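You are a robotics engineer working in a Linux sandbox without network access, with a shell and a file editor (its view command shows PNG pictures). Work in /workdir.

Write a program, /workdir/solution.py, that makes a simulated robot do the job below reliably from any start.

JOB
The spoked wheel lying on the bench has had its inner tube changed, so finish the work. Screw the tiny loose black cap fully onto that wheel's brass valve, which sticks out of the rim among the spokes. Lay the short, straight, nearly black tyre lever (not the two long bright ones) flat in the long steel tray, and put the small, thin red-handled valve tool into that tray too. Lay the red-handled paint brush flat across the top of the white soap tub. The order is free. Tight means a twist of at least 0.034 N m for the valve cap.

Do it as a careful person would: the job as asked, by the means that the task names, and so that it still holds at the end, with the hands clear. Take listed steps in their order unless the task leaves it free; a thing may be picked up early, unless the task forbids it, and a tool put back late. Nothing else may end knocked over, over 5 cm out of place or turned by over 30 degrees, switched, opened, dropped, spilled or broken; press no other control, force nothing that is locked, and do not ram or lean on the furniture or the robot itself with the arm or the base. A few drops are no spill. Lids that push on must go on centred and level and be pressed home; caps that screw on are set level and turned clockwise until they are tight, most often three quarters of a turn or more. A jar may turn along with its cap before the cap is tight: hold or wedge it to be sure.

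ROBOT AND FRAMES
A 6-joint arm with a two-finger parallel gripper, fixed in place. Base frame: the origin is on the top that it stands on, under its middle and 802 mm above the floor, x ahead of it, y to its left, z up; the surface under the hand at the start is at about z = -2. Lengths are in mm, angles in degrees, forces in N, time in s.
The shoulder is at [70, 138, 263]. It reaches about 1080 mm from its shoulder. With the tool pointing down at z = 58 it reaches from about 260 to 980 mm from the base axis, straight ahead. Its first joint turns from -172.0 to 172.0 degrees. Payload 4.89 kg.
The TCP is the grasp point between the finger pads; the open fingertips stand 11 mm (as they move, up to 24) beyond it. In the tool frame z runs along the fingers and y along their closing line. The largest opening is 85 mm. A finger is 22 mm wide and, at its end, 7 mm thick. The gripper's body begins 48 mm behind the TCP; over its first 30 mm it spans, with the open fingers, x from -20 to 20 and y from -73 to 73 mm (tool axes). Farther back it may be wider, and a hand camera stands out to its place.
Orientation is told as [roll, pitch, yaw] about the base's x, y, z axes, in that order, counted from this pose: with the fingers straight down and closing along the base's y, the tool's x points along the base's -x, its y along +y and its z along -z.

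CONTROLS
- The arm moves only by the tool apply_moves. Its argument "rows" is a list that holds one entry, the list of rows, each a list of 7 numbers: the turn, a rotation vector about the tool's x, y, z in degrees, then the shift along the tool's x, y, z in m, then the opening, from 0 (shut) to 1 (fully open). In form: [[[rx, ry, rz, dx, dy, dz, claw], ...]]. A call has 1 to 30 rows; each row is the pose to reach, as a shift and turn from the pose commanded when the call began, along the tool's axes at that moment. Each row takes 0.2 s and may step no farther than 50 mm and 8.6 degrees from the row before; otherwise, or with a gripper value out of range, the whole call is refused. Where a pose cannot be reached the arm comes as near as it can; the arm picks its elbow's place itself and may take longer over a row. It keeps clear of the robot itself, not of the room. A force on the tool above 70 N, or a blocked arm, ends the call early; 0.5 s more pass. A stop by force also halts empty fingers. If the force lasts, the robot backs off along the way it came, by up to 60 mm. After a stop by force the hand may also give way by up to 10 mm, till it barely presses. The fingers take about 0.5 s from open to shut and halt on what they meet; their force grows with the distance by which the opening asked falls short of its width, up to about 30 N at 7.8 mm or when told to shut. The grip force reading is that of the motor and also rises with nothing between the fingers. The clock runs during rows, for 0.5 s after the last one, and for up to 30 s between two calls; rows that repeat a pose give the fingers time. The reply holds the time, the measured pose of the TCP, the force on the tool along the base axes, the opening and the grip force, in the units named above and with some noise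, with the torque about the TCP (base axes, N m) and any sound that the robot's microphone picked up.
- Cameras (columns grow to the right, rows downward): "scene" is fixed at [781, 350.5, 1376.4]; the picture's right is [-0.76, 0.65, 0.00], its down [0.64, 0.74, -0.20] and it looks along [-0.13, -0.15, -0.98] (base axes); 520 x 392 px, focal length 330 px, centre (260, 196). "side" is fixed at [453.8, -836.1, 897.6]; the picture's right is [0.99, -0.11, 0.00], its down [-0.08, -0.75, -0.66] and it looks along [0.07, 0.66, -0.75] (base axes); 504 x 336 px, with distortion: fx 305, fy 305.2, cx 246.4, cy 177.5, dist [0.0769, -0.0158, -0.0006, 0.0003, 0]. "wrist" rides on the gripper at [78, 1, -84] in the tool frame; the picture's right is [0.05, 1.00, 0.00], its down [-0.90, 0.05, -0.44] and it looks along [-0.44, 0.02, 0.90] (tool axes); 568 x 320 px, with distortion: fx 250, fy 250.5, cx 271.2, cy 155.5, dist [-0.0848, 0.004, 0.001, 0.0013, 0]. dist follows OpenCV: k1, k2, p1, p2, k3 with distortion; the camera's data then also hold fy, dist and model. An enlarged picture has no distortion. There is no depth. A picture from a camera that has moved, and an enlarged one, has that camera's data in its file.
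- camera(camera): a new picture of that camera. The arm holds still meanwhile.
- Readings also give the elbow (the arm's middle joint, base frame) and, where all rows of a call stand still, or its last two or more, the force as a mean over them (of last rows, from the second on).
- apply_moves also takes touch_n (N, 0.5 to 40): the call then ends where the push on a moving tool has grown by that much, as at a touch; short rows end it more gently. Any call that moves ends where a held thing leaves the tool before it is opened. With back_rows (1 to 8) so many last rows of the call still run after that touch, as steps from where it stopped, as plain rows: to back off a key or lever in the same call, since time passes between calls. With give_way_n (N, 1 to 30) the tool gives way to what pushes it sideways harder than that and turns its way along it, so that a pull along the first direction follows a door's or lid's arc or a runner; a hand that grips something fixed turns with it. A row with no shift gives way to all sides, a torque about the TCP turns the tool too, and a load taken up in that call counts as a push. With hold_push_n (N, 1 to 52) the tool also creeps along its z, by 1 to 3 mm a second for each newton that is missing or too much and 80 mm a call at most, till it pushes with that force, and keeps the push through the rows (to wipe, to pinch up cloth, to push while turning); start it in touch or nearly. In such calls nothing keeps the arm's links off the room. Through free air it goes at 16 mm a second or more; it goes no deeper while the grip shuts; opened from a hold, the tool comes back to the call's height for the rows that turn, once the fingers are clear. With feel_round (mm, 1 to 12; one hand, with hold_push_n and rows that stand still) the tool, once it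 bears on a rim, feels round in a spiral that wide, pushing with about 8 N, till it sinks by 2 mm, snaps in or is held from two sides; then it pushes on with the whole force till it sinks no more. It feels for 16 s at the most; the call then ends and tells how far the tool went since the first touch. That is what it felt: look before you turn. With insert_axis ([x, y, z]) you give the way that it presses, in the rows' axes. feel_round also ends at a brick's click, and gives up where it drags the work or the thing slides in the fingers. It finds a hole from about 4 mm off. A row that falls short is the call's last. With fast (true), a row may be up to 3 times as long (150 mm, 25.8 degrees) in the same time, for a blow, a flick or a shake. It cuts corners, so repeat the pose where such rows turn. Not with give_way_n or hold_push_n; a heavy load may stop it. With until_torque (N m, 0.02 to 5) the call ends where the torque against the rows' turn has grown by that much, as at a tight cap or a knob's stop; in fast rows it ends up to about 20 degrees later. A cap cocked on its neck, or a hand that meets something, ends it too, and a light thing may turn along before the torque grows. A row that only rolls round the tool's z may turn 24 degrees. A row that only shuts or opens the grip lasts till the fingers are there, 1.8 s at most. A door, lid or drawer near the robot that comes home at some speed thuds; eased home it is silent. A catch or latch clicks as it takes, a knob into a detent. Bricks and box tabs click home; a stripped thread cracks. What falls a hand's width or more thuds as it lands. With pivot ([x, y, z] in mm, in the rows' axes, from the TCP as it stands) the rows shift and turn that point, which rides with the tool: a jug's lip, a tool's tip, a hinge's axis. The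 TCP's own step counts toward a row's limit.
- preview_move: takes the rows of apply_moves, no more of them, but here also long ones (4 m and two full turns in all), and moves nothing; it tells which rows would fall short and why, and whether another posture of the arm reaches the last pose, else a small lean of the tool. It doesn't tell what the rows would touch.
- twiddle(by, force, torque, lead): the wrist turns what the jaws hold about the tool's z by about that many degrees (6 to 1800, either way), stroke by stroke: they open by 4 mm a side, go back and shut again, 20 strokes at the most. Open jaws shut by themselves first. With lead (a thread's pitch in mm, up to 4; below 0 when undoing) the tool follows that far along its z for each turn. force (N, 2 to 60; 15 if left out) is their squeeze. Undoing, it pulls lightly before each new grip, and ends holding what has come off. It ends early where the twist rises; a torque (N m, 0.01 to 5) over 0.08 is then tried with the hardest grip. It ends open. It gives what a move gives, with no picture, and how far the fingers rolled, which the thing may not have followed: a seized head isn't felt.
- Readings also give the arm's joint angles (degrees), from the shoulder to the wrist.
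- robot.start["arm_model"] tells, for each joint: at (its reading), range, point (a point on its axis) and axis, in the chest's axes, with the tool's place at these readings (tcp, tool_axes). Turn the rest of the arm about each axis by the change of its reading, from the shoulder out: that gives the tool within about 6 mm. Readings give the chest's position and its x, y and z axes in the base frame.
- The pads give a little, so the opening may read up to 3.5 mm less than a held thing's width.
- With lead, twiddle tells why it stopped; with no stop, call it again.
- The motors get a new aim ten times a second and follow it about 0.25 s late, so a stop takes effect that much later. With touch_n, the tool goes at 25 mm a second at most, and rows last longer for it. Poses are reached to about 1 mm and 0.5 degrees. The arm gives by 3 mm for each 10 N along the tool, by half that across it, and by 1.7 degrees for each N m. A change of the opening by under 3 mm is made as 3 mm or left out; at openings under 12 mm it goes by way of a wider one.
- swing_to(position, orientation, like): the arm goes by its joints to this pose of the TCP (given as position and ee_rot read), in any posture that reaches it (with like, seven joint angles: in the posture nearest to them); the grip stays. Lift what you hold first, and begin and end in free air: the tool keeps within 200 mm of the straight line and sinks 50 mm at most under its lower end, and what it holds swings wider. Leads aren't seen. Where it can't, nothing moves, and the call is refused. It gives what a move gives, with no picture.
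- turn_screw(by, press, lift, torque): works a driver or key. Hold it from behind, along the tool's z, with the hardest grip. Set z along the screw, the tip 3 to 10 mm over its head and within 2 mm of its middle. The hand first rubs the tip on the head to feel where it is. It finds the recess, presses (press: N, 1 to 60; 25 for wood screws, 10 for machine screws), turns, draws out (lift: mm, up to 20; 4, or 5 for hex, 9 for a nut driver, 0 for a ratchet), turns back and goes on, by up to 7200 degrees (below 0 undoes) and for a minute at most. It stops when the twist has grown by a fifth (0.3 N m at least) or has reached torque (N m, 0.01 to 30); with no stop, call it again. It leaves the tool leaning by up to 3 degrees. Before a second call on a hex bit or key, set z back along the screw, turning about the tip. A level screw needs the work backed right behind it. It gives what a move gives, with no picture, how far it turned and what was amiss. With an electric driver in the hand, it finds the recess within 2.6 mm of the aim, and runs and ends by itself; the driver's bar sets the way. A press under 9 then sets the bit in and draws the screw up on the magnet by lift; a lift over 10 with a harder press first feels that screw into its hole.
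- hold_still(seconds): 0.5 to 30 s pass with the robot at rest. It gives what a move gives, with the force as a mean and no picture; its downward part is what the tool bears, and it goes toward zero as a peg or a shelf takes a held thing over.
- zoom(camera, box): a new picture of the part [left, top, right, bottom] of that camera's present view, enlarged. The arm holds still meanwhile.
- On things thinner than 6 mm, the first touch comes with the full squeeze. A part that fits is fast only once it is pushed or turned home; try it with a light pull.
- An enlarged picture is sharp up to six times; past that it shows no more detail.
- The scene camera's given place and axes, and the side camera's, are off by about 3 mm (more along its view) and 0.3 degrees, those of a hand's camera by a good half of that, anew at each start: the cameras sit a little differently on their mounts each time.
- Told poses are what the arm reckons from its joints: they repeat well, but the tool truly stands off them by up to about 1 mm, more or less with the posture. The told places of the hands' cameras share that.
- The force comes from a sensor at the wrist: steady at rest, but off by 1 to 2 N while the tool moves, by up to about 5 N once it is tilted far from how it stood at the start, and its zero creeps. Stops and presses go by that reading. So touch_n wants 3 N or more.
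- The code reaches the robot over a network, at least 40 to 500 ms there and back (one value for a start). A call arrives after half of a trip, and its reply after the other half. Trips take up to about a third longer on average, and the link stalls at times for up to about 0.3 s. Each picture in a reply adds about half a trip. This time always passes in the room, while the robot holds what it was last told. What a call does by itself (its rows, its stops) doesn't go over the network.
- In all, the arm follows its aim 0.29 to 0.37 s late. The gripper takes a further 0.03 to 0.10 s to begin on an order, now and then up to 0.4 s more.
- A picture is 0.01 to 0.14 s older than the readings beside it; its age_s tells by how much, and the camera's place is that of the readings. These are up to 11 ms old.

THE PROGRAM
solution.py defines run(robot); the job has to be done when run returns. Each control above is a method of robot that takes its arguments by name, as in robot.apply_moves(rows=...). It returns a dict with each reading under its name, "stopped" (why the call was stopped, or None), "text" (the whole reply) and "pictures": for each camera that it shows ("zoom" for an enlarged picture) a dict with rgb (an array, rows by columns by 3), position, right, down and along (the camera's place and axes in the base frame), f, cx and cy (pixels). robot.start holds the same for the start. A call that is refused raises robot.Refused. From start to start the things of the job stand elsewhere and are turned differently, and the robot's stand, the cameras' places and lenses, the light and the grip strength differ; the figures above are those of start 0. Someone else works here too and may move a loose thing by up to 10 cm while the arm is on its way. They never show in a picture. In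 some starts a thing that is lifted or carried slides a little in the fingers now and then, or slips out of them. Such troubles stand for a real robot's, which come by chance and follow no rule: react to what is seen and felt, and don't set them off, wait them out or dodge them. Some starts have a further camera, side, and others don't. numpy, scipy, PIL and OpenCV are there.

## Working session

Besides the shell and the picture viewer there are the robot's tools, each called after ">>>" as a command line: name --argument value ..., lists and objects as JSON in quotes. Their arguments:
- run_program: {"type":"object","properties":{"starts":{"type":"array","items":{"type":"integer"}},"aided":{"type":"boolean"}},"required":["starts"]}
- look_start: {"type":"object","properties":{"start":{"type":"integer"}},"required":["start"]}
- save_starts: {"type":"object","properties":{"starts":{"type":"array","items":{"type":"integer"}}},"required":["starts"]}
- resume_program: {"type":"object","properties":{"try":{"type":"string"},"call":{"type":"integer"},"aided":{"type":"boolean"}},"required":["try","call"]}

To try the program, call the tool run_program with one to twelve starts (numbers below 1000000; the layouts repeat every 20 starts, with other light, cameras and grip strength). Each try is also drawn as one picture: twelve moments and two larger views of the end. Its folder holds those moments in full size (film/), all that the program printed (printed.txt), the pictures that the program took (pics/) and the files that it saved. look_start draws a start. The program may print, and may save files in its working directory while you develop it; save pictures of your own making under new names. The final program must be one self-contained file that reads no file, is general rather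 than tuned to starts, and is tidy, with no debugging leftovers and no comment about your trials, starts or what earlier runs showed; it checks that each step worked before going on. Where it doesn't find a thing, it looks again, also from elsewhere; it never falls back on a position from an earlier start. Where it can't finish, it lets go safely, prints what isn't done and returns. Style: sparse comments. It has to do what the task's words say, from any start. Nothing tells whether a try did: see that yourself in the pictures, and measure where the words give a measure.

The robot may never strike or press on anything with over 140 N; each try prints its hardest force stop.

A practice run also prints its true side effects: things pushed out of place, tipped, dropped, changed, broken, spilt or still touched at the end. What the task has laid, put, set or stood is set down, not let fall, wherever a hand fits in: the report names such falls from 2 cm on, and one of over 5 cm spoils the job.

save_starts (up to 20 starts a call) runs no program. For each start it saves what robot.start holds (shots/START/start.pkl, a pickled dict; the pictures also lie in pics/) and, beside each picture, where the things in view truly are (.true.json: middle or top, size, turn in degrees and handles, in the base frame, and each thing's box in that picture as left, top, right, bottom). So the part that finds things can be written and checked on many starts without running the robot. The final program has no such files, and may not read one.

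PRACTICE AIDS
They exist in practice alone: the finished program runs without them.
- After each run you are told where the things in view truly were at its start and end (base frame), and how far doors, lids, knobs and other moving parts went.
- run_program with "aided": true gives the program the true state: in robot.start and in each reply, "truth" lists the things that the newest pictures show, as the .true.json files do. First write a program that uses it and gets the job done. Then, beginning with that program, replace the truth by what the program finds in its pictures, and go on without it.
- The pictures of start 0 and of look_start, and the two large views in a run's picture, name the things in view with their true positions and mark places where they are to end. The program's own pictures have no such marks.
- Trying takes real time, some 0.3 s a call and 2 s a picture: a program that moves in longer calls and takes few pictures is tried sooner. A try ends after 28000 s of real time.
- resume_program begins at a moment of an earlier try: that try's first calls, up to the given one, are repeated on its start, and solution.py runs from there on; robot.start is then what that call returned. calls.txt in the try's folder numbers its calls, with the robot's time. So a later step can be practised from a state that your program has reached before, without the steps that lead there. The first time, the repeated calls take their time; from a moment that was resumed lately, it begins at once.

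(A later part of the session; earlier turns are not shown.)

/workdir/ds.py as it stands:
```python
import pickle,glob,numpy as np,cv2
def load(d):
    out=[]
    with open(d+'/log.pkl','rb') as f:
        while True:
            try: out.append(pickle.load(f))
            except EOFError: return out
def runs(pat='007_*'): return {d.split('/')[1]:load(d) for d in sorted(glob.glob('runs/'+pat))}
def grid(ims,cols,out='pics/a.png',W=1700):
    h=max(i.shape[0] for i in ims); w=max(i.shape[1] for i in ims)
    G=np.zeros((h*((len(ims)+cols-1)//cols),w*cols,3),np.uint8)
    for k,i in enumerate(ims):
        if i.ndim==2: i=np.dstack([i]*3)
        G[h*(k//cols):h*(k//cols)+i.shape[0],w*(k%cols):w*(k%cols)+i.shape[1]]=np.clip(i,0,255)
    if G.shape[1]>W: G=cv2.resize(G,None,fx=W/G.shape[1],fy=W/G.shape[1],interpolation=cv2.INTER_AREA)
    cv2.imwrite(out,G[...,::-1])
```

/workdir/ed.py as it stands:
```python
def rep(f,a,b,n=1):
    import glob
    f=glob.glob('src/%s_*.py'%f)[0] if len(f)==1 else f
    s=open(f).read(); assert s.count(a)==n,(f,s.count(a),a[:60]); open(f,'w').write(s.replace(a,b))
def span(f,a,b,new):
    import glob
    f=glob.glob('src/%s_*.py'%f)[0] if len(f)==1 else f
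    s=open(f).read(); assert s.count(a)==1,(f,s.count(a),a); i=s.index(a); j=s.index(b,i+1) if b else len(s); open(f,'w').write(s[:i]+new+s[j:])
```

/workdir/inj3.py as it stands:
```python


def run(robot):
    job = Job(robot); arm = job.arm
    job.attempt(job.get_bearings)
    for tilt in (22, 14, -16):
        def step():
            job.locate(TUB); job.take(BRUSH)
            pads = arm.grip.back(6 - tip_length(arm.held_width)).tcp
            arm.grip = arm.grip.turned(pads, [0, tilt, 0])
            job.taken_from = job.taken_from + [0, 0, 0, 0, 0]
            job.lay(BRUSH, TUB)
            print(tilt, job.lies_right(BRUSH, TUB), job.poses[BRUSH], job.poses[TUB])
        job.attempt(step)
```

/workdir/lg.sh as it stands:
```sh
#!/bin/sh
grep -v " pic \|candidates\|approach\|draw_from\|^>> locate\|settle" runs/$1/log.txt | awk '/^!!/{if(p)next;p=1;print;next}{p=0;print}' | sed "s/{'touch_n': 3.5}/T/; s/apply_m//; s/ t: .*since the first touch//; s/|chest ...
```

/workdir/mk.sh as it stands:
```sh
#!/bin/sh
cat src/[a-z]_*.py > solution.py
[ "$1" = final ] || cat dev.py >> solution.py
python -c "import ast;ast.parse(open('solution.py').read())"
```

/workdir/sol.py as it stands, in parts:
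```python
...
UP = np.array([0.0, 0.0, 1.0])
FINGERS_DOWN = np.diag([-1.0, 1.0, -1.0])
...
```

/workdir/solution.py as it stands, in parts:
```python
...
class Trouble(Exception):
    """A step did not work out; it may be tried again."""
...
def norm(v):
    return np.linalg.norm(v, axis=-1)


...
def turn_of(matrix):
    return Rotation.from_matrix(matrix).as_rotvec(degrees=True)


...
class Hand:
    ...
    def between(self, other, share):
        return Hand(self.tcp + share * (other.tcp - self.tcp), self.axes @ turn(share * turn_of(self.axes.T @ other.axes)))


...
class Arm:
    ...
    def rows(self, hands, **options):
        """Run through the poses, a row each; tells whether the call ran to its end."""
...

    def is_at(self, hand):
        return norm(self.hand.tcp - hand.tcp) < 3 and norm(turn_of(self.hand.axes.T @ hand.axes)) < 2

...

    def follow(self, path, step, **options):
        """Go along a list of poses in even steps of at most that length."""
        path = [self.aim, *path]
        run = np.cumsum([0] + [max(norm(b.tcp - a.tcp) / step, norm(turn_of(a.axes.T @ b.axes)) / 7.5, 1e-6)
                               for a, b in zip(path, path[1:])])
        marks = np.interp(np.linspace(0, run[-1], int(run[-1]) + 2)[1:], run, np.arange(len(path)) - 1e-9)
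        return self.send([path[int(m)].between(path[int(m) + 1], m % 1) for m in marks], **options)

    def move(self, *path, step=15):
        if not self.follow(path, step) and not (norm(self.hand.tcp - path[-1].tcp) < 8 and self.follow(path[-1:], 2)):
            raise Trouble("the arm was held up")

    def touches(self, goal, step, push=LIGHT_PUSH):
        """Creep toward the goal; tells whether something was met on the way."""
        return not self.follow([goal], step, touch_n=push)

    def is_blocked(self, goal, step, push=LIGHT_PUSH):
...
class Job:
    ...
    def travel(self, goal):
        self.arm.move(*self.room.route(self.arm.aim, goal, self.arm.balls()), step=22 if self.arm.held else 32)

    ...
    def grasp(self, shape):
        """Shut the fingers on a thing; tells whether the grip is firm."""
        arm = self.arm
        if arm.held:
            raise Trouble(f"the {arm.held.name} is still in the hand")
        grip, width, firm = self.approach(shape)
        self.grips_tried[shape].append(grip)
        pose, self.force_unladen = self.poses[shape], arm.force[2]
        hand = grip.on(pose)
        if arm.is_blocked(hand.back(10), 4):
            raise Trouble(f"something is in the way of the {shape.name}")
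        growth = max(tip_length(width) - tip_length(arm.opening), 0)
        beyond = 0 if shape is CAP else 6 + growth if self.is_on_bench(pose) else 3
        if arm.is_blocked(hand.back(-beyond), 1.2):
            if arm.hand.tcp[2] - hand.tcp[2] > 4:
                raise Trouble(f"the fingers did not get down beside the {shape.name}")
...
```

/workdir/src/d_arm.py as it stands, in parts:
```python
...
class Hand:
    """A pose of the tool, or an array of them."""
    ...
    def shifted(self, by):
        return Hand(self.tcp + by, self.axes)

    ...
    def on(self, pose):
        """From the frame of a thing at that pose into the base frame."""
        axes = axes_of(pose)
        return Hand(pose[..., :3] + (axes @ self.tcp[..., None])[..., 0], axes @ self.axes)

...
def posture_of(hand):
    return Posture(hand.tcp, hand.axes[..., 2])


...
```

```bash
cd /workdir && ./lg.sh 025_start104 | sed -n '/look_again/,/lower/p' | cut -c1-150
```

```text
!! look_again the arm was held up
>> recover ()
 #55 9 [341.8, 316.4, 296.9] [0.0, 7.4, 45.1] F [0.6, 0.5, -0.9] T [-0.03, 0.07, 0.01] o 51.1 
 #56 30 [803.7, 484.0, 144.0] [0.0, 6.9, 45.7] F [0.1, 0.5, -0.8] T [-0.05, 0.02, 0.02] o 51.1 
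 #57 2 [803.7, 484.1, 143.8] [0.0, 6.9, 45.7] F [0.1, 0.2, -1.0] T [-0.02, 0.04, 0.02] o 51.1 
!! recover the arm was held up
 #58 26 [372.9, 246.1, 203.8] [0.0, -0.1, 44.5] F [0.5, 0.6, -0.6] T [-0.04, 0.09, 0.02] o 51.1 
 fit soap tub1 -> (0.79, [241.3 365.3 -7.8 47.7 0. ])
 sight (soap tub, .) -> [241.4 365.3 -7.8 47.7 0. ]
 #60 21 [182.6, 431.9, 176.8] [-27.6, 12.4, 175.9] F [-1.0, -0.3, -1.8] T [0.14, -0.12, -0.06] o 51.1 
 fit soap tub1 -> (0.95, [246.8 364.2 -7.8 45. 0. ])
 sight (soap tub, .) -> [246.8 364.2 -7.8 45. 0. ]
 fit soap tub2 -> (0.75, [245.4 363.3 -8.6 45. 0. ])
 fit soap tub2 -> (0.75, [245.4 363.3 -8.6 45. 0. ])
 fit soap tub2 -> (0.75, [245.7 363.1 -7.8 44.9 0. ])
 examine (soap tub, [243.5 365.1 -7.8 45.2 0. ]) -> True
>> take (brush)
!! grasp the brush is still in the hand
>> recover ()
 #62 30 [683.3, 541.3, 210.3] [1.5, -1.6, 74.1] F [-0.2, 0.2, -0.6] T [0.0, -0.03, 0.02] o 51.1 
 #63 10 [802.3, 508.2, 121.5] [1.0, 4.5, 53.7] F [0.4, 0.0, -0.5] T [0.03, 0.04, 0.01] o 51.1 
 #64 2 [802.2, 508.4, 121.7] [1.0, 4.5, 53.7] F [0.4, -0.1, -0.4] T [0.05, 0.04, 0.01] o 51.1 
!! recover the arm was held up
 #65 27 [375.2, 241.3, 205.8] [0.3, 0.2, 44.1] F [0.6, -0.2, -0.5] T [0.07, 0.09, 0.02] o 51.1 
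 fit soap tub1 -> (0.78, [241.7 365.4 -7.8 47.5 0. ])
 sight (soap tub, .) -> [241.7 365.4 -7.8 47.5 0. ]
 #67 21 [183.4, 431.6, 178.4] [-27.5, 12.2, 175.9] F [-1.2, -0.8, -2.4] T [0.22, -0.15, -0.04] o 51.1 
 fit soap tub1 -> (0.95, [246.7 364.1 -7.8 45. 0. ])
 sight (soap tub, .) -> [246.7 364.1 -7.8 45. 0. ]
 fit soap tub2 -> (0.75, [245.7 363.2 -8.2 45.1 0. ])
 fit soap tub2 -> (0.75, [245.7 363.2 -8.3 45.1 0. ])
 fit soap tub2 -> (0.75, [245.8 363.2 -7.8 45. 0. ])
 examine (soap tub, [245.7 363.1 -7.8 44.9 0. ]) -> True
>> take (brush)
!! grasp the brush is still in the hand
>> recover ()
 #69 30 [683.6, 541.0, 211.1] [1.3, -1.5, 74.4] F [-0.1, 0.6, -1.2] T [-0.07, -0.01, 0.02] o 51.1 
 #70 10 [802.5, 507.4, 121.5] [1.2, 4.5, 53.5] F [0.0, 0.3, -0.6] T [-0.03, 0.0, 0.04] o 50.7 
 #71 2 [802.4, 507.7, 121.8] [1.2, 4.5, 53.6] F [0.3, 0.2, -0.4] T [-0.01, 0.04, 0.03] o 50.7 
!! recover the arm was held up
 #72 27 [374.7, 242.1, 205.6] [0.0, 0.2, 44.2] F [0.1, 0.4, -0.6] T [-0.03, 0.0, 0.03] o 50.7 
 fit soap tub1 -> (0.77, [244.4 362.5 -7.8 45.3 0. ])
 sight (soap tub, .) -> [241.3 365.8 -7.8 47.4 0. ]
 #74 15 [311.7, 379.3, 184.3] [29.2, 7.2, -38.7] F [-0.9, -0.7, -1.1] T [0.13, -0.09, 0.0] o 50.7 
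 fit soap tub1 -> (0.95, [244.3 365.4 -7.8 45.4 0. ])
 sight (soap tub, .) -> [244.3 365.4 -7.8 45.4 0. ]
 fit soap tub2 -> (0.75, [244. 363.9 -9.5 45.3 0. ])
 fit soap tub2 -> (0.75, [244. 363.9 -9.5 45.3 0. ])
 fit soap tub2 -> (0.74, [244.2 363.9 -7.8 45.4 0. ])
 examine (soap tub, [245.8 363.2 -7.8 45. 0. ]) -> True
>> take (brush)
!! grasp the brush is still in the hand
>> recover ()
 #76 9 [296.8, 348.0, 244.6] [29.2, 7.2, -38.7] F [-1.6, -0.4, -2.4] T [0.18, -0.22, -0.1] o 50.7 
 #77 30 [807.1, 492.1, 131.8] [0.2, 4.4, 39.0] F [1.0, 0.4, -0.4] T [-0.02, 0.13, 0.0] o 50.7 
 #78 3 [813.4, 490.5, 123.7] [0.4, 4.7, 40.6] F [0.1, -0.2, -1.0] T [0.06, 0.01, 0.02] o 50.7 
 #79 2 [813.3, 490.6, 123.6] [0.4, 4.7, 40.6] F [0.6, -0.1, -0.5] T [0.05, 0.09, 0.02] o 50.7 
!! recover the arm was held up
 #80 27 [372.5, 244.7, 204.8] [-0.2, 0.2, 44.2] F [0.8, 0.9, -1.0] T [-0.11, 0.14, 0.02] o 50.7 
 fit soap tub1 -> (0.79, [241.5 365.3 -7.8 47.9 0. ])
 sight (soap tub, .) -> [241.5 365.3 -7.8 47.9 0. ]
 #82 21 [182.2, 432.2, 176.5] [-27.6, 12.4, 176.0] F [-1.6, -1.0, -1.8] T [0.21, -0.18, -0.08] o 50.7 
 fit soap tub1 -> (0.96, [246.7 364.3 -7.8 45. 0. ])
 sight (soap tub, .) -> [246.7 364.3 -7.8 45. 0. ]
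 fit soap tub2 -> (0.75, [245.5 363.4 -8.6 45. 0. ])
 fit soap tub2 -> (0.75, [245.5 363.4 -8.6 45. 0. ])
 fit soap tub2 -> (0.75, [245.8 363.2 -7.8 45. 0. ])
 examine (soap tub, [244.2 363.9 -7.8 45.4 0. ]) -> True
>> take (brush)
!! grasp the brush is still in the hand
>> recover ()
 #84 30 [683.5, 541.8, 211.0] [1.4, -1.4, 74.5] F [-0.7, 0.6, -1.3] T [-0.06, -0.1, 0.0] o 50.7 
 #85 10 [802.5, 507.9, 121.9] [1.2, 4.4, 53.5] F [-0.1, 0.4, -0.8] T [-0.03, 0.01, 0.02] o 50.7 
 #86 2 [802.3, 508.1, 122.2] [1.2, 4.4, 53.5] F [-0.2, 0.2, -0.9] T [0.01, -0.01, 0.01] o 50.7 
!! recover the arm was held up
 #87 27 [375.6, 241.2, 205.7] [0.1, 0.3, 44.0] F [0.2, 0.4, -0.6] T [-0.02, 0.04, 0.02] o 50.7 
 fit soap tub1 -> (0.78, [244.4 362.1 -7.8 45.2 0. ])
 sight (soap tub, .) -> [241.3 365.5 -7.8 47.3 0. ]
 #89 15 [311.7, 378.0, 183.6] [29.1, 7.0, -38.7] F [-1.1, -0.6, -1.8] T [0.15, -0.15, -0.05] o 50.7 
 fit soap tub1 -> (0.95, [244.2 365.5 -7.8 45.2 0. ])
 sight (soap tub, .) -> [244.2 365.5 -7.8 45.2 0. ]
 fit soap tub2 -> (0.76, [243.8 363.8 -9.7 45.3 0. ])
 fit soap tub2 -> (0.76, [243.9 363.8 -9.7 45.2 0. ])
 fit soap tub2 -> (0.73, [244. 363.8 -7.8 45.2 0. ])
 examine (soap tub, [245.8 363.2 -7.8 45. 0. ]) -> True
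>> take (brush)
!! grasp the brush is still in the hand
>> recover ()
 #91 9 [296.8, 347.6, 243.7] [29.1, 7.0, -38.7] F [-1.3, -0.5, -2.1] T [0.17, -0.16, -0.09] o 50.7 
 #92 30 [807.0, 491.9, 131.9] [0.0, 4.5, 39.4] F [0.1, 0.3, -1.5] T [-0.03, 0.01, 0.01] o 50.7 
 #93 3 [813.1, 491.3, 124.4] [0.2, 4.7, 40.4] F [0.3, 0.3, -1.2] T [-0.02, 0.05, 0.0] o 50.7 
 #94 2 [813.0, 491.4, 124.4] [0.2, 4.7, 40.4] F [0.0, 0.2, -1.0] T [-0.01, 0.01, 0.01] o 50.7 
!! recover the arm was held up
 #95 27 [373.6, 242.9, 204.3] [-0.2, 0.3, 44.5] F [1.2, 0.0, -0.9] T [0.04, 0.2, 0.0] o 50.7 
 fit soap tub1 -> (0.78, [244.7 362. -7.8 45.3 0. ])
 sight (soap tub, .) -> [241.5 365.3 -7.8 47.6 0. ]
 #97 21 [182.4, 431.0, 176.3] [-27.3, 12.5, 176.1] F [-1.5, -0.7, -2.1] T [0.22, -0.19, -0.09] o 50.7 
 fit soap tub1 -> (0.95, [246.7 364.2 -7.8 45. 0. ])
 sight (soap tub, .) -> [246.7 364.2 -7.8 45. 0. ]
 fit soap tub2 -> (0.75, [245.6 363.1 -8.5 45. 0. ])
 fit soap tub2 -> (0.75, [245.6 363.1 -8.4 45. 0. ])
 fit soap tub2 -> (0.75, [245.7 363. -7.8 45.1 0. ])
 examine (soap tub, [244. 363.8 -7.8 45.2 0. ]) -> True
>> take (brush)
!! grasp the brush is still in the hand
>> recover ()
 #99 30 [683.3, 540.8, 210.9] [1.2, -1.4, 74.3] F [-0.6, 0.1, -1.2] T [0.01, -0.07, 0.0] o 50.7 
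 #100 10 [802.2, 507.8, 121.7] [1.2, 4.5, 53.9] F [-0.1, 0.3, -0.8] T [-0.02, 0.0, 0.0] o 50.7 
 #101 2 [802.1, 508.0, 122.0] [1.2, 4.5, 54.0] F [0.1, 0.3, -0.7] T [-0.03, 0.02, 0.01] o 50.7 
!! recover the arm was held up
 #102 27 [373.6, 244.1, 205.0] [0.0, 0.2, 43.8] F [0.6, 0.3, -0.9] T [-0.01, 0.1, 0.01] o 50.7 
 #103 2 [373.9, 244.2, 205.1] [0.0, 0.2, 43.8] F [0.6, 0.1, -1.1] T [0.02, 0.1, 0.01] o 50.7 
 #104 2 [375.2, 241.2, 204.5] [-0.2, -0.2, 43.8] F [0.5, 0.1, -1.0] T [0.03, 0.08, 0.02] o 50.7 
 fit soap tub1 -> (0.78, [244.8 362.3 -7.8 45.4 0. ])
 sight (soap tub, .) -> [244.8 362.3 -7.8 45.4 0. ]
 #106 21 [187.0, 428.1, 176.7] [-27.5, 12.4, 175.4] F [-1.0, -0.3, -2.4] T [0.15, -0.13, -0.06] o 50.7 
 fit soap tub1 -> (0.95, [246.7 364.2 -7.8 45.3 0. ])
 sight (soap tub, .) -> [246.7 364.2 -7.8 45.3 0. ]
 fit soap tub2 -> (0.75, [245.6 363.2 -8.4 44.9 0. ])
 fit soap tub2 -> (0.75, [245.6 363.2 -8.4 44.9 0. ])
 fit soap tub2 -> (0.75, [245.8 363.1 -7.8 44.9 0. ])
 examine (soap tub, [245.7 363. -7.8 45.1 0. ]) -> True
>> take (brush)
!! grasp the brush is still in the hand
>> recover ()
 #108 30 [684.0, 539.5, 210.9] [1.4, -1.8, 74.3] F [-0.1, 0.3, -1.2] T [-0.04, -0.02, 0.02] o 50.7 
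 #109 10 [802.9, 507.0, 122.1] [1.3, 4.5, 53.6] F [0.4, 0.5, -1.1] T [-0.05, 0.07, 0.0] o 50.7 
 #110 2 [802.7, 507.2, 121.9] [1.3, 4.5, 53.6] F [0.4, 0.5, -1.3] T [-0.05, 0.06, 0.0] o 50.7 
!! recover the arm was held up
 #111 27 [374.9, 241.5, 204.9] [-0.1, -0.1, 44.2] F [0.5, 0.5, -0.6] T [-0.06, 0.08, 0.01] o 50.7 
 fit soap tub1 -> (0.78, [244.9 362.3 -7.8 45.3 0. ])
 sight (soap tub, .) -> [241.6 365.2 -7.8 47.4 0. ]
 #113 21 [183.0, 431.1, 176.7] [-27.3, 12.3, 176.2] F [-1.5, -0.5, -1.8] T [0.15, -0.16, -0.08] o 50.7 
 fit soap tub1 -> (0.94, [246.9 364.4 -7.8 44.9 0. ])
 sight (soap tub, .) -> [246.9 364.4 -7.8 45. 0. ]
 fit soap tub2 -> (0.74, [245.5 363.5 -8.7 44.9 0. ])
 fit soap tub2 -> (0.74, [245.5 363.5 -8.7 44.9 0. ])
 fit soap tub2 -> (0.74, [245.8 363.2 -7.8 44.9 0. ])
 examine (soap tub, [245.8 363.1 -7.8 44.9 0. ]) -> True
>> take (brush)
!! grasp the brush is still in the hand
>> recover ()
 #115 30 [683.9, 540.5, 211.0] [1.5, -1.4, 74.3] F [-0.3, 0.3, -0.7] T [-0.04, -0.02, 0.0] o 50.7 
 #116 10 [802.3, 507.1, 122.2] [1.1, 4.5, 53.9] F [0.2, 1.3, -1.3] T [-0.18, 0.04, 0.01] o 50.7 
 #117 2 [802.2, 507.4, 122.5] [1.1, 4.4, 53.9] F [0.2, 1.1, -1.3] T [-0.16, 0.04, 0.01] o 50.7 
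!! recover the arm was held up
 #118 27 [374.3, 244.4, 205.0] [-0.2, 0.1, 43.6] F [0.0, 0.2, -0.8] T [0.01, 0.01, 0.01] o 50.7 
 fit soap tub1 -> (0.78, [241.5 365.5 -7.8 47.5 0. ])
 sight (soap tub, .) -> [241.5 365.5 -7.8 47.5 0. ]
 #120 21 [182.4, 432.4, 177.4] [-27.4, 12.2, 175.8] F [-1.2, -0.6, -2.7] T [0.23, -0.16, -0.06] o 50.7 
 fit soap tub1 -> (0.95, [246.7 363.7 -7.8 44.7 0. ])
 sight (soap tub, .) -> [246.7 363.7 -7.8 44.7 0. ]
 fit soap tub2 -> (0.75, [245.8 363.1 -8.2 44.9 0. ])
 fit soap tub2 -> (0.75, [245.8 363.1 -8.2 44.9 0. ])
 fit soap tub2 -> (0.75, [245.9 363. -7.8 44.9 0. ])
 examine (soap tub, [245.8 363.2 -7.8 44.9 0. ]) -> True
>> take (brush)
!! grasp the brush is still in the hand
>> recover ()
 #122 30 [683.8, 542.8, 211.3] [1.5, -1.5, 74.3] F [0.1, 0.4, -1.8] T [-0.03, 0.03, 0.02] o 50.7 
 #123 10 [801.0, 508.9, 122.0] [1.4, 4.5, 53.7] F [-0.1, 0.1, -1.3] T [0.0, -0.01, 0.01] o 50.7 
 #124 2 [801.0, 509.2, 122.4] [1.4, 4.5, 53.8] F [-0.1, 0.4, -1.0] T [-0.04, -0.01, 0.0] o 50.7 
!! recover the arm was held up
 #125 27 [375.5, 241.6, 204.7] [-0.1, 0.0, 44.2] F [-0.3, 0.9, -0.9] T [-0.08, -0.05, 0.02] o 50.7 
 fit soap tub1 -> (0.77, [244.9 362.4 -7.8 45.4 0. ])
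 sight (soap tub, .) -> [244.9 362.4 -7.8 45.4 0. ]
 #127 21 [187.4, 428.1, 176.3] [-27.3, 12.3, 175.3] F [-1.3, -0.7, -2.1] T [0.2, -0.16, -0.07] o 50.7 
 fit soap tub1 -> (0.95, [246.7 364.5 -7.8 45.1 0. ])
 sight (soap tub, .) -> [246.7 364.5 -7.8 45.1 0. ]
 fit soap tub2 -> (0.73, [245.4 363.5 -8.9 45. 0. ])
 fit soap tub2 -> (0.74, [245.4 363.5 -8.8 45. 0. ])
 fit soap tub2 -> (0.73, [245.8 363.2 -7.8 44.9 0. ])
 examine (soap tub, [245.9 363. -7.8 44.9 0. ]) -> True
>> take (brush)
!! grasp the brush is still in the hand
>> recover ()
 #129 30 [684.3, 540.3, 211.4] [1.3, -1.5, 74.2] F [-0.2, 0.2, -0.9] T [-0.01, -0.01, 0.02] o 50.7 
 #130 10 [802.7, 507.8, 122.2] [1.1, 4.5, 53.7] F [0.6, 0.3, -0.5] T [-0.02, 0.08, 0.01] o 50.7 
 #131 2 [802.7, 508.1, 122.4] [1.1, 4.5, 53.8] F [0.4, 0.3, -0.5] T [0.0, 0.05, 0.01] o 50.7 
!! recover the arm was held up
 #132 27 [373.9, 242.3, 204.6] [-0.1, 0.0, 44.0] F [0.2, 0.5, -1.0] T [-0.04, 0.04, 0.0] o 50.7 
 fit soap tub1 -> (0.78, [244.7 362.2 -7.8 45.4 0. ])
 sight (soap tub, .) -> [244.7 362.2 -7.8 45.3 0. ]
 #134 21 [186.7, 429.2, 177.3] [-27.5, 12.3, 175.4] F [-0.9, -0.3, -2.1] T [0.15, -0.12, -0.04] o 50.7 
 fit soap tub1 -> (0.95, [246.6 364.3 -7.8 45. 0. ])
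 sight (soap tub, .) -> [246.6 364.3 -7.8 45. 0. ]
 fit soap tub2 -> (0.75, [245.5 363.3 -8.5 45.1 0. ])
 fit soap tub2 -> (0.75, [245.6 363.3 -8.5 45.1 0. ])
 fit soap tub2 -> (0.75, [245.8 363.1 -7.8 45.1 0. ])
 examine (soap tub, [245.8 363.2 -7.8 44.9 0. ]) -> True
>> take (brush)
!! grasp the brush is still in the hand
>> recover ()
 #136 30 [684.6, 539.2, 210.8] [1.4, -1.6, 74.4] F [-0.5, 0.0, -0.9] T [0.0, -0.05, -0.01] o 50.7 
 #137 10 [802.7, 506.9, 121.7] [1.2, 4.5, 53.8] F [-0.1, 0.6, -1.0] T [-0.06, -0.03, 0.05] o 50.7 
 #138 2 [802.6, 507.1, 122.0] [1.2, 4.5, 53.8] F [0.4, 0.5, -1.3] T [-0.04, 0.05, 0.04] o 50.7 
!! recover the arm was held up
 #139 27 [374.0, 243.9, 204.9] [0.1, 0.3, 43.8] F [0.1, 0.7, -1.0] T [-0.09, 0.03, 0.02] o 50.7 
 fit soap tub1 -> (0.79, [241.4 365.5 -7.8 47.6 0. ])
 sight (soap tub, .) -> [241.6 365.5 -7.8 47.5 0. ]
 #141 21 [182.4, 433.4, 176.7] [-27.4, 12.5, 176.1] F [-1.3, -0.3, -2.0] T [0.14, -0.16, -0.09] o 50.7 
 fit soap tub1 -> (0.95, [246.7 364.3 -7.8 45.1 0. ])
 sight (soap tub, .) -> [246.7 364.3 -7.8 45.1 0. ]
 fit soap tub2 -> (0.75, [245.6 363.3 -8.3 45. 0. ])
 fit soap tub2 -> (0.75, [245.6 363.3 -8.3 45. 0. ])
 fit soap tub2 -> (0.75, [245.8 363.1 -7.8 45. 0. ])
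 examine (soap tub, [245.8 363.1 -7.8 45.1 0. ]) -> True
>> take (brush)
!! grasp the brush is still in the hand
>> recover ()
 #143 30 [684.0, 541.6, 210.6] [1.3, -1.4, 74.2] F [-0.7, 0.5, -0.6] T [-0.07, -0.1, 0.0] o 50.7 
 #144 10 [802.0, 507.2, 121.6] [1.3, 4.5, 53.5] F [0.3, -0.1, -0.8] T [0.04, 0.03, 0.02] o 50.7 
 #145 2 [802.0, 507.5, 121.7] [1.3, 4.4, 53.6] F [0.4, -0.2, -0.9] T [0.05, 0.06, 0.01] o 50.7 
!! recover the arm was held up
 #146 27 [375.1, 242.6, 205.9] [-0.3, 0.5, 44.1] F [0.5, 0.6, -0.8] T [-0.06, 0.06, 0.0] o 50.7 
 fit soap tub1 -> (0.78, [244.8 362.6 -7.8 45.4 0. ])
 sight (soap tub, .) -> [241.4 365.6 -7.8 47.4 0. ]
 #148 21 [183.3, 431.6, 177.8] [-27.5, 12.4, 176.0] F [-1.1, -0.3, -1.8] T [0.13, -0.12, -0.07] o 50.7 
 fit soap tub1 -> (0.95, [246.8 364.4 -7.8 45. 0. ])
 sight (soap tub, .) -> [246.8 364.4 -7.8 45. 0. ]
 fit soap tub2 -> (0.75, [245.5 363.6 -8.3 44.9 0. ])
 fit soap tub2 -> (0.75, [245.6 363.5 -8.3 44.9 0. ])
 fit soap tub2 -> (0.75, [245.7 363.4 -7.8 44.8 0. ])
 examine (soap tub, [245.8 363.1 -7.8 45. 0. ]) -> True
>> take (brush)
!! grasp the brush is still in the hand
>> recover ()
 #150 30 [683.3, 541.6, 211.2] [1.5, -1.5, 74.2] F [0.0, 0.8, -0.8] T [-0.09, 0.0, 0.01] o 50.7 
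 #151 10 [801.7, 508.2, 122.8] [1.1, 4.5, 53.8] F [0.3, 0.0, -1.0] T [0.01, 0.04, 0.01] o 50.7 
 #152 2 [801.6, 508.4, 123.0] [1.1, 4.5, 53.8] F [0.2, 0.0, -1.1] T [0.01, 0.03, 0.02] o 50.7 
!! recover the arm was held up
 #153 27 [375.3, 242.3, 205.4] [0.0, 0.2, 44.1] F [0.6, 0.1, -0.8] T [0.02, 0.08, -0.01] o 50.7 
 fit soap tub1 -> (0.78, [245. 362. -7.8 45.4 0. ])
 sight (soap tub, .) -> [245. 362. -7.8 45.4 0. ]
 #155 21 [186.7, 427.5, 177.9] [-27.7, 12.2, 175.3] F [-1.1, -0.4, -2.5] T [0.2, -0.14, -0.08] o 50.7 
 fit soap tub1 -> (0.94, [246.9 363.9 -7.8 44.8 0. ])
 sight (soap tub, .) -> [246.9 363.9 -7.8 44.8 0. ]
 fit soap tub2 -> (0.75, [245.7 363.2 -8.6 45. 0. ])
 fit soap tub2 -> (0.75, [245.7 363.2 -8.6 45. 0. ])
 fit soap tub2 -> (0.75, [246. 363. -7.8 44.9 0. ])
 examine (soap tub, [245.7 363.4 -7.8 44.8 0. ]) -> True
>> take (brush)
!! grasp the brush is still in the hand
>> recover ()
 #157 30 [684.4, 539.5, 211.3] [1.1, -1.4, 74.3] F [-0.5, 0.3, -1.1] T [0.0, -0.05, -0.01] o 50.7 
 #158 10 [801.1, 508.1, 122.2] [1.2, 4.5, 53.9] F [0.0, 0.7, -0.8] T [-0.07, 0.01, 0.01] o 50.7 
 #159 2 [801.1, 508.3, 122.5] [1.2, 4.5, 53.9] F [0.3, 0.7, -0.7] T [-0.08, 0.03, 0.0] o 50.7 
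!! recover the arm was held up
END cpu 14 calls [159, 51] valve [ 608.4 -222.7 102.4] bench -7.800000000000001 [ 0.1 2.2 2.1 -0.1 -0.1 -0. ]
```

```bash
cd /workdir && ./lg.sh 025_start104 | sed -n '/>> take/,/#56/p' | head -40 | cut -c1-170; sed -n '50,60p' runs/025_start104/calls.txt | cut -c1-300; ls runs/025_start104 runs/025_start104/film
```

```text
>> take (brush)
 #38 23 [838.4, 362.6, 208.0] [-0.1, 0.2, -33.9] F [0.7, 0.0, -0.4] T [0.0, 0.11, -0.01] o 84.7 
 sight (brush, .) -> [831.2 469.1 -7.8 45. 0. ]
 #40 6 [826.3, 511.8, 212.4] [12.5, -8.6, -25.9] F [-0.5, -0.3, -0.6] T [0.07, -0.1, 0.01] o 84.7 
 sight (brush, .) -> [829.9 467.2 -7.8 45.5 0. ]
 fit brush2 -> (0.89, [829.5 468. -4.8 45.3 0.2])
 fit brush2 -> (0.89, [829.6 468. -5. 45.3 0.2])
 fit brush2 -> (0.87, [830.1 467.7 -7.8 45.2 0. ])
 examine (brush, [828.9 472.7 -7.8 45. 0. ]) -> True
 plan_grip (brush, ()) -> (H[25.4 0. 24. ] z[ 26 0 -97], 50)
 #42 11 [827.4, 464.5, 121.8] [0.0, -15.1, 45.3] F [-0.3, -0.1, -0.7] T [0.06, -0.03, 0.01] o 84.7 
 #43 3 [827.4, 464.7, 122.0] [0.0, -15.1, 45.3] F [-0.4, -0.2, -0.6] T [0.08, -0.06, 0.0] o 61.9 
 #44 4 [837.6, 475.8, 68.9] [0.0, -15.1, 45.3] F [-0.4, -0.3, -0.4] T [0.06, -0.07, 0.01] o 61.9 
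 still_there (brush) -> True
 #46 12 T [846.4, 483.8, 25.4] [0.0, -15.1, 45.3] F [-0.7, -0.5, -0.1] T [0.07, -0.08, 0.01] o 61.9 
 #47 16 T [849.2, 486.3, 12.7] [0.0, -15.1, 45.3] F [-0.5, -0.7, 0.8] T [0.07, -0.04, 0.02] o 61.9 STOP row 16: touch 
 #48 4 T [849.2, 486.3, 12.7] [0.0, -15.1, 45.3] F [-0.4, -0.5, 0.7] T [0.07, -0.05, 0.03] o 61.9 STOP row 4: touch 
 #49 1 [848.5, 485.2, 14.9] [0.0, -15.1, 45.3] F [-0.1, -0.3, -0.9] T [0.07, 0.0, 0.0] o 61.9 
 #50 3 [848.5, 485.4, 15.4] [0.1, -15.0, 45.0] F [-0.9, -0.8, -0.4] T [0.16, -0.09, 0.0] o 51.1 
 grasp (brush) -> True
 #51 4 [846.3, 482.8, 29.4] [0.1, -15.0, 45.0] F [-0.7, -0.2, -1.4] T [0.07, -0.1, -0.02] o 51.1 
 #52 6 [834.1, 471.1, 92.5] [0.1, -15.0, 45.0] F [-0.8, -0.2, -1.9] T [0.07, -0.13, -0.03] o 51.1 
>> lay (brush, soap tub)
 #53 30 [335.6, 310.4, 227.5] [-0.3, 7.2, 45.1] F [0.2, -0.1, -0.5] T [0.03, 0.03, 0.02] o 51.1 
 #54 2 [335.8, 310.4, 227.7] [-0.2, 7.2, 45.1] F [0.3, -0.1, -0.6] T [0.03, 0.03, 0.03] o 51.1 
!! look_again the arm was held up
>> recover ()
 #55 9 [341.8, 316.4, 296.9] [0.0, 7.4, 45.1] F [0.6, 0.5, -0.9] T [-0.03, 0.07, 0.01] o 51.1 
 #56 30 [803.7, 484.0, 144.0] [0.0, 6.9, 45.7] F [0.1, 0.5, -0.8] T [-0.05, 0.02, 0.02] o 51.1 
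>> take (brush)
!! grasp the brush is still in the hand
>> recover ()
 #62 30 [683.3, 541.3, 210.3] [1.5, -1.6, 74.1] F [-0.2, 0.2, -0.6] T [0.0, -0.03, 0.02] o 51.1 
 #63 10 [802.3, 508.2, 121.5] [1.0, 4.5, 53.7] F [0.4, 0.0, -0.5] T [0.03, 0.04, 0.01] o 51.1 
 #64 2 [802.2, 508.4, 121.7] [1.0, 4.5, 53.7] F [0.4, -0.1, -0.4] T [0.05, 0.04, 0.01] o 51.1 
!! recover the arm was held up
 #65 27 [375.2, 241.3, 205.8] [0.3, 0.2, 44.1] F [0.6, -0.2, -0.5] T [0.07, 0.09, 0.02] o 51.1 
 fit soap tub1 -> (0.78, [241.7 365.4 -7.8 47.5 0. ])
 sight (soap tub, .) -> [241.7 365.4 -7.8 47.5 0. ]
 #67 21 [183.4, 431.6, 178.4] [-27.5, 12.2, 175.9] F [-1.2, -0.8, -2.4] T [0.22, -0.15, -0.04] o 51.1 
50 102.7 s apply_moves
51 104.4 s apply_moves
52 106.5 s apply_moves
53 113.4 s apply_moves
54 114.7 s apply_moves
55 117.4 s apply_moves
56 123.8 s apply_moves
57 125.0 s apply_moves
58 131.2 s apply_moves
59 131.4 s camera
60 136.8 s apply_moves
runs/025_start104:
calls.txt
film
film.png
log.pkl
log.txt
pics
printed.txt
solution.py

runs/025_start104/film:
00_0s.png
01_25s.png
02_51s.png
03_80s.png
04_99s.png
05_131s.png
06_168s.png
07_218s.png
08_261s.png
09_313s.png
10_403s.png
11_453s.png
```

View /workdir/runs/025_start104/film.png

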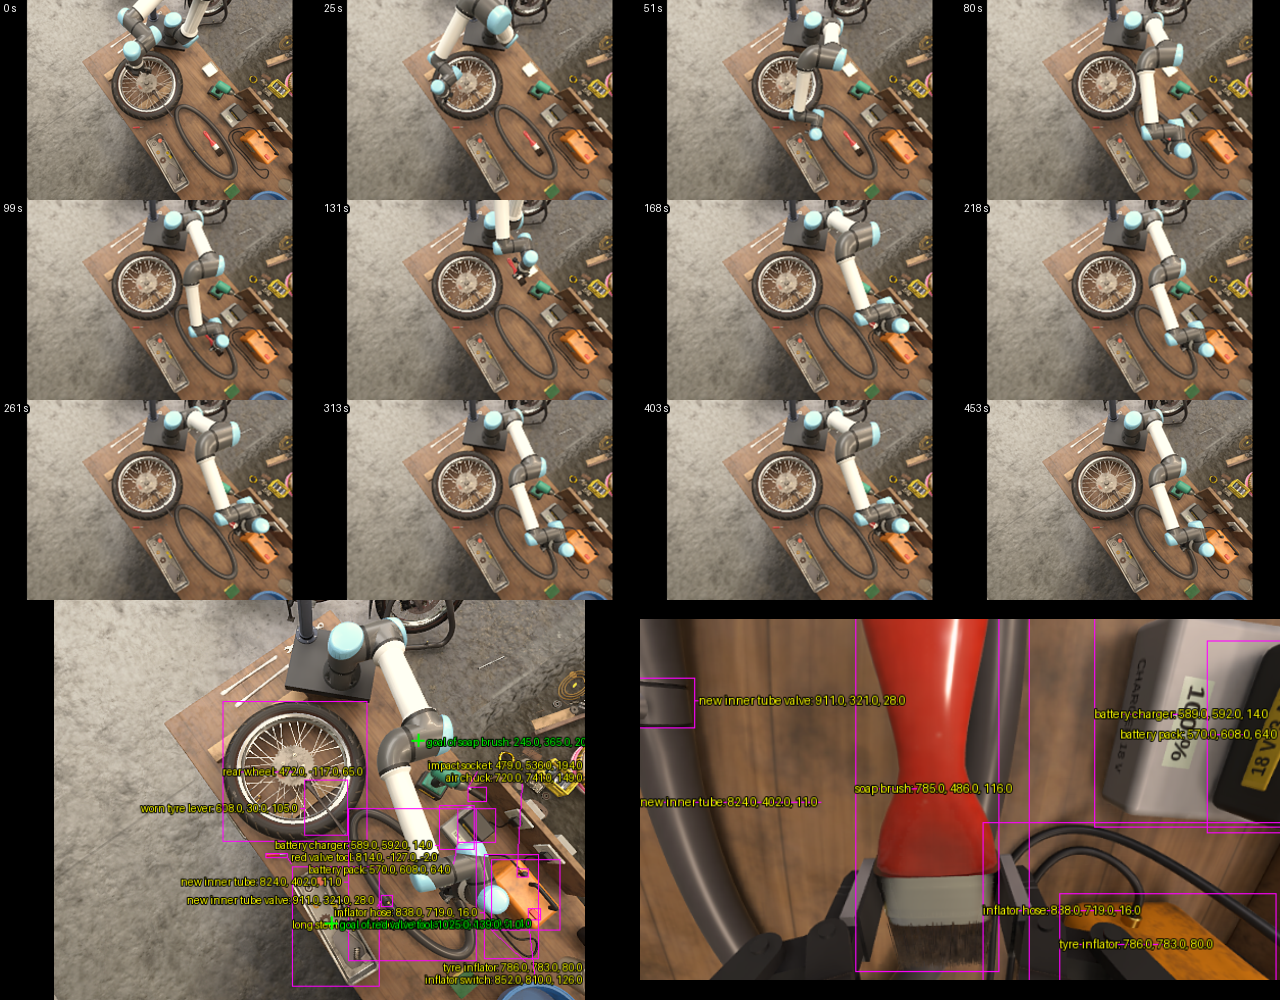

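```bash
cd /workdir && grep -n "#6[2-4] \|#7[7-9] " runs/025_start104/log.txt | cut -c1-200; python - <<'E'
from t0 import *
L=load('runs/025_start104'); e=L[-1]
g=Hand(*e['grip']); h=g.on(np.array([830.1,467.7,-7.8,45.2,0])).shifted(UP*70)
print(h.tcp, Rotation.from_matrix(h.axes@FINGERS_DOWN).as_euler('xyz',degrees=True), posture_of(h).slack)
for t,r in (([802.3,508.2,121.5],[1,4.5,53.7]),([813.4,490.5,123.7],[.4,4.7,40.6]),([803.7,484,144],[0,6.9,45.7]),([335.6,310.4,227.5],[-.3,7.2,45.1])):
    print(posture_of(Hand(np.array(t,float),Rotation.from_euler('xyz',r,degrees=True).as_matrix()@FINGERS_DOWN)).slack)
E
grep -c "held up" runs/0{1,2}*/log.txt | grep -v ":0"
```

```text
116:    #62 apply_m 30  [683.3, 541.3, 210.3] [1.5, -1.6, 74.1] F [-0.2, 0.2, -0.6] T [0.0, -0.03, 0.02] o 51.1  
117:    #63 apply_m 10  [802.3, 508.2, 121.5] [1.0, 4.5, 53.7] F [0.4, 0.0, -0.5] T [0.03, 0.04, 0.01] o 51.1  
118:    #64 apply_m 2  [802.2, 508.4, 121.7] [1.0, 4.5, 53.7] F [0.4, -0.1, -0.4] T [0.05, 0.04, 0.01] o 51.1  
161:    #77 apply_m 30  [807.1, 492.1, 131.8] [0.2, 4.4, 39.0] F [1.0, 0.4, -0.4] T [-0.02, 0.13, 0.0] o 50.7  
162:    #78 apply_m 3  [813.4, 490.5, 123.7] [0.4, 4.7, 40.6] F [0.1, -0.2, -1.0] T [0.06, 0.01, 0.02] o 50.7  
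163:    #79 apply_m 2  [813.3, 490.6, 123.6] [0.4, 4.7, 40.6] F [0.6, -0.1, -0.5] T [0.05, 0.09, 0.02] o 50.7  
[852.1 489.8  85.8] [ 0.   7.  45.2] -43.46866786306225
-5.498273104731197
-5.817643773290456
-6.304348685668515
115.04073513491963
runs/010_start40/log.txt:3
runs/010_start41/log.txt:25
runs/010_start55/log.txt:4
runs/012_start67/log.txt:10
runs/012_start69/log.txt:2
runs/012_start75/log.txt:10
runs/012_start77/log.txt:10
runs/012_start80/log.txt:10
runs/015_start11/log.txt:16
runs/015_start12/log.txt:24
runs/025_start104/log.txt:17
```

```bash
cd /workdir && python - <<'E'
from ed import *
span('d','    def is_at(','    def follow(','''    def is_at(self, hand, within=3):
        return norm(self.hand.tcp - hand.tcp) < within and norm(turn_of(self.hand.axes.T @ hand.axes)) < 2

    def send(self, hands, **options):
        """Run through any number of poses; tells whether the last was reached, as nearly as the way's length allows."""
        for first in range(0, len(hands), 30):
            part = hands[first:first + 30]
            drift = norm(part[-1].tcp - self.aim.tcp) / 40
            free = self.rows(part, **options)
            if free and not self.is_at(part[-1]):
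                self.rows([self.aim] * 2)
            self.aim = part[-1].between(self.hand, 0.3 if free and self.is_at(part[-1]) else 1.0)
            if not (free and self.is_at(part[-1], 3 + drift)):
                return False
        return True

''')
span('d','    def move(','    def touches(','''    def move(self, *path, step=15):
        arrived = self.follow(path, step)
        if arrived and self.is_at(path[-1]):
            return
        if not ((arrived or norm(self.hand.tcp - path[-1].tcp) < 8) and self.follow(path[-1:], 2)):
            raise Trouble("the arm was held up")

''')
rep('f','''        if arm.held:
            hand = arm.grip.on(self.taken_from)
            with suppress(OutOfReach):
                self.travel(hand.shifted(UP * 70))
            arm.touches''','''        if arm.held:
            with suppress(Trouble):
                self.travel(arm.grip.on(self.taken_from).shifted(UP * 70))
        if arm.held:
            arm.touches''')
E
cat src/[a-z]_*.py inj3.py dev.py > solution.py
```

```text
(no output)
```

>>> run_program --starts '[104]' --aided true

```text
start 104: the program ran to its end; ended at 266 s after 134 calls; force stops 0; side effects: none; picture: runs/026_start104/film.png
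truly, at the start (base frame, mm): worn tyre lever middle [608.0, 30.0, 105.0], turned 47.0 degrees; steel tray top [1025.0, 139.0, -4.0], turned -140.0 degrees; rear wheel middle [472.0, -117.0, 65.0], turned 47.0 degrees; red valve tool middle [814.0, -127.0, -2.0], turned 104.0 degrees; long steel tray middle [1025.0, 139.0, 17.0], turned -140.0 degrees; soap brush middle [832.0, 468.0, 0.0], turned 45.0 degrees; tyre soap tub middle [245.0, 365.0, 9.0], turned 45.0 degrees; sprocket nut middle [474.0, -156.0, 118.0], turned 47.0 degrees; sprocket nut middle [511.0, -116.0, 118.0], turned 47.0 degrees; sprocket nut middle [433.0, -119.0, 118.0], turned 47.0 degrees; sprocket nut middle [471.0, -78.0, 118.0], turned 47.0 degrees; rear sprocket middle [472.0, -117.0, 111.0], turned 47.0 degrees; twelfth length of the rear tyre bead middle [609.0, -305.0, 89.0], turned to -0.0 degrees (shut 0.0, open 85.0); eleventh length of the rear tyre bead middle [527.0, -343.0, 89.0], turned to -0.0 degrees (shut 0.0, open 85.0); thirteenth length of the rear tyre bead middle [671.0, -239.0, 89.0], turned to -0.0 degrees (shut 0.0, open 85.0); tenth length of the rear tyre bead middle [436.0, -347.0, 89.0], turned to -0.0 degrees (shut 0.0, open 85.0)
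truly, at the end (base frame, mm): worn tyre lever middle [608.0, 30.0, 105.0], turned 47.0 degrees; steel tray top [1025.0, 139.0, -4.0], turned -140.0 degrees; rear wheel middle [472.0, -117.0, 65.0], turned 47.0 degrees; red valve tool middle [814.0, -127.0, -2.0], turned 104.0 degrees; long steel tray middle [1025.0, 139.0, 17.0], turned -140.0 degrees; soap brush middle [239.0, 358.0, 34.0], turned 46.0 degrees; tyre soap tub middle [244.0, 365.0, 9.0], turned 45.0 degrees; cordless impact wrench middle [439.0, 444.0, 136.0], turned 66.0 degrees; battery pack middle [435.0, 435.0, 19.0], turned 66.0 degrees; impact socket middle [479.0, 536.0, 194.0], turned to -0.0 degrees (shut 0.0, open 360.0); third length of the rear tyre bead middle [418.0, 109.0, 89.0], turned to -0.0 degrees (shut 0.0, open 85.0); fourth length of the rear tyre bead middle [335.0, 71.0, 89.0], turned to -0.0 degrees (shut 0.0, open 85.0); battery pack middle [570.0, 608.0, 64.0], turned 47.0 degrees; second length of the rear tyre bead middle [508.0, 112.0, 89.0], turned to -0.0 degrees (shut 0.0, open 85.0); battery charger middle [589.0, 592.0, 14.0], turned 47.0 degrees; fifth length of the rear tyre bead middle [274.0, 4.0, 89.0], turned to -0.0 degrees (shut 0.0, open 85.0)
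truly, parts that move: twelfth length of the rear tyre bead turns from 0 (shut) to 85 (open) degrees: -0 at the start, -0 to -0 on the way, -0 at the end; eleventh length of the rear tyre bead turns from 0 (shut) to 85 (open) degrees: -0 at the start, -0 to -0 on the way, -0 at the end; thirteenth length of the rear tyre bead turns from 0 (shut) to 85 (open) degrees: -0 at the start, -0 to -0 on the way, -0 at the end; tenth length of the rear tyre bead turns from 0 (shut) to 85 (open) degrees: -0 at the start, -0 to -0 on the way, -0 at the end; ninth length of the rear tyre bead turns from 0 (shut) to 85 (open) degrees: -0 at the start, -0 to -0 on the way, -0 at the end; eighth length of the rear tyre bead turns from 0 (shut) to 85 (open) degrees: -0 at the start, -0 to -0 on the way, -0 at the end; seventh length of the rear tyre bead turns from 0 (shut) to 85 (open) degrees: -0 at the start, -0 to -0 on the way, -0 at the end; fourteenth length of the rear tyre bead turns from 0 (shut) to 85 (open) degrees: -0 at the start, -0 to -0 on the way, -0 at the end
22 True [241.5 359.8  26.5  47.    0.8] [243.5 365.1  -7.7  45.4   0. ]
14 True [237.8 366.6  27.3 316.7   0.3] [243.4 362.   -7.7  46.    0. ]
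-16 True [239.2 356.4  25.9  46.2   0.5] [242.9 362.7  -7.7  45.1   0. ]
```

```bash
cd /workdir && ./lg.sh 026_start104 | sed -n '/ look_again/,/lower/p' | cut -c1-150 | head -50
```

```text
 look_again (soap tub, H[261.4 383.2 131.1] z[ -9 -9 -99]) -> None
 #56 7 [261.5, 383.6, 131.3] [0.1, 6.9, 45.4] F [0.0, 0.3, -1.2] T [-0.05, -0.01, 0.0] o 51.1 
 #57 14 T [261.8, 383.7, 63.0] [0.1, 7.0, 45.4] F [0.0, 0.2, -0.5] T [0.03, 0.0, 0.03] o 51.1 
 #58 22 T [262.0, 383.9, 61.3] [0.0, 6.9, 45.4] F [1.1, 0.1, 0.3] T [0.08, 0.06, 0.02] o 51.1 STOP row 4: touch 
 #59 21 T [261.5, 383.9, 61.4] [0.0, 6.9, 45.5] F [0.5, 0.3, 0.9] T [0.05, 0.01, 0.01] o 51.1 STOP row 3: touch 
 #60 7 {'touch_n': 14.0} [261.6, 384.1, 60.6] [0.1, 6.6, 45.4] F [0.7, 0.1, 1.2] T [0.07, 0.0, -0.02] o 51.1 STOP row 7: touch 
 lower (H[261.4 383.2 51.1] z[ -9 -9 -99]) -> 9.51
 look_again (soap tub, H[263. 343. 127.3] z[-35 34 -87]) -> None
 #88 7 [262.6, 343.3, 128.2] [0.0, 29.0, -44.0] F [-0.2, 0.1, -1.6] T [0.04, 0.03, 0.0] o 50.7 
 #89 14 T [262.8, 343.3, 59.7] [0.0, 29.0, -43.9] F [-0.1, 0.7, -1.3] T [-0.07, 0.02, 0.06] o 50.7 
 #90 22 T [263.1, 343.3, 53.6] [0.1, 28.9, -44.0] F [-0.2, 0.0, -0.4] T [-0.02, -0.05, 0.0] o 50.7 STOP row 7: touch 
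 #91 17 T [263.5, 343.4, 53.6] [0.1, 28.9, -43.9] F [0.1, -0.5, -0.4] T [0.09, -0.03, 0.02] o 50.7 STOP row 3: touch 
 lower (H[263. 343. 47.3] z[-35 34 -87]) -> 6.29
 look_again (soap tub, H[256.8 376.6 129. ] z[ 1 1 -100]) -> None
 #119 7 [256.5, 376.6, 129.1] [0.1, -0.9, 44.9] F [0.4, 0.8, -1.6] T [-0.09, 0.06, -0.01] o 50.7 
 #120 14 T [256.5, 376.3, 67.5] [0.1, -1.0, 44.9] F [0.4, -0.1, -1.1] T [0.06, 0.06, -0.02] o 50.7 STOP row 14: touch 
 #121 4 T [257.1, 376.8, 67.0] [0.1, -0.9, 44.9] F [-0.1, -0.1, -1.1] T [0.04, 0.0, 0.0] o 50.7 STOP row 3: touch 
 #122 14 {'touch_n': 14.0} [257.4, 377.3, 54.8] [-0.1, -0.2, 45.4] F [1.3, 0.1, 10.1] T [-0.4, 0.46, 0.06] o 50.7 
 #123 2 [257.3, 377.3, 54.6] [-0.1, -0.2, 45.4] F [1.2, 0.1, 9.7] T [-0.4, 0.44, 0.07] o 50.7 
 #124 4 {'touch_n': 14.0} [257.2, 376.9, 51.3] [0.0, -0.8, 45.1] F [0.9, 0.1, 10.2] T [-0.5, 0.44, 0.06] o 50.7 
 lower (H[256.8 376.6 49. ] z[ 1 1 -100]) -> 2.33
```

```bash
cd /workdir && ./mk.sh final && cp solution.py final_v2.py && (python -m pyflakes solution.py 2>&1 | head); grep -n "truth\|pickle\|open(\|torque\b" solution.py | head; awk 'length>130' solution.py | wc -l; grep -n "#" solution.py | cut -c1-140; diff final_v1.py solution.py | grep -c "^[<>]"
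```

```text
python3.13: No module named pyflakes
597:    def twist(self, angle, torque, lead):
599:        reply = self.note(self.call("twiddle", by=angle, force=20, torque=torque, lead=lead))
1376:        """Turn the cap till it stands the torque a second time; gives the angle turned."""
2
33:# ---------------------------------------------------------------- geometry
107:# ---------------------------------------------------------------- pictures
194:# ---------------------------------------------------------------- shapes
392:# ---------------------------------------------------------------- the robot
659:# ---------------------------------------------------------------- obstacles and plans
661:# The parts in the tray, in its own frame: flat ones as boxes, tall ones as rods.
804:# Where a thing may be gripped: place along it, its width there, and a cost.
934:# ---------------------------------------------------------------- the job
961:    # Finding things
1190:    # Taking and laying down
1285:            # A brush that sags in the fingers levels out under a firmer push.
1338:    # The cap
1426:    # The whole
126
```

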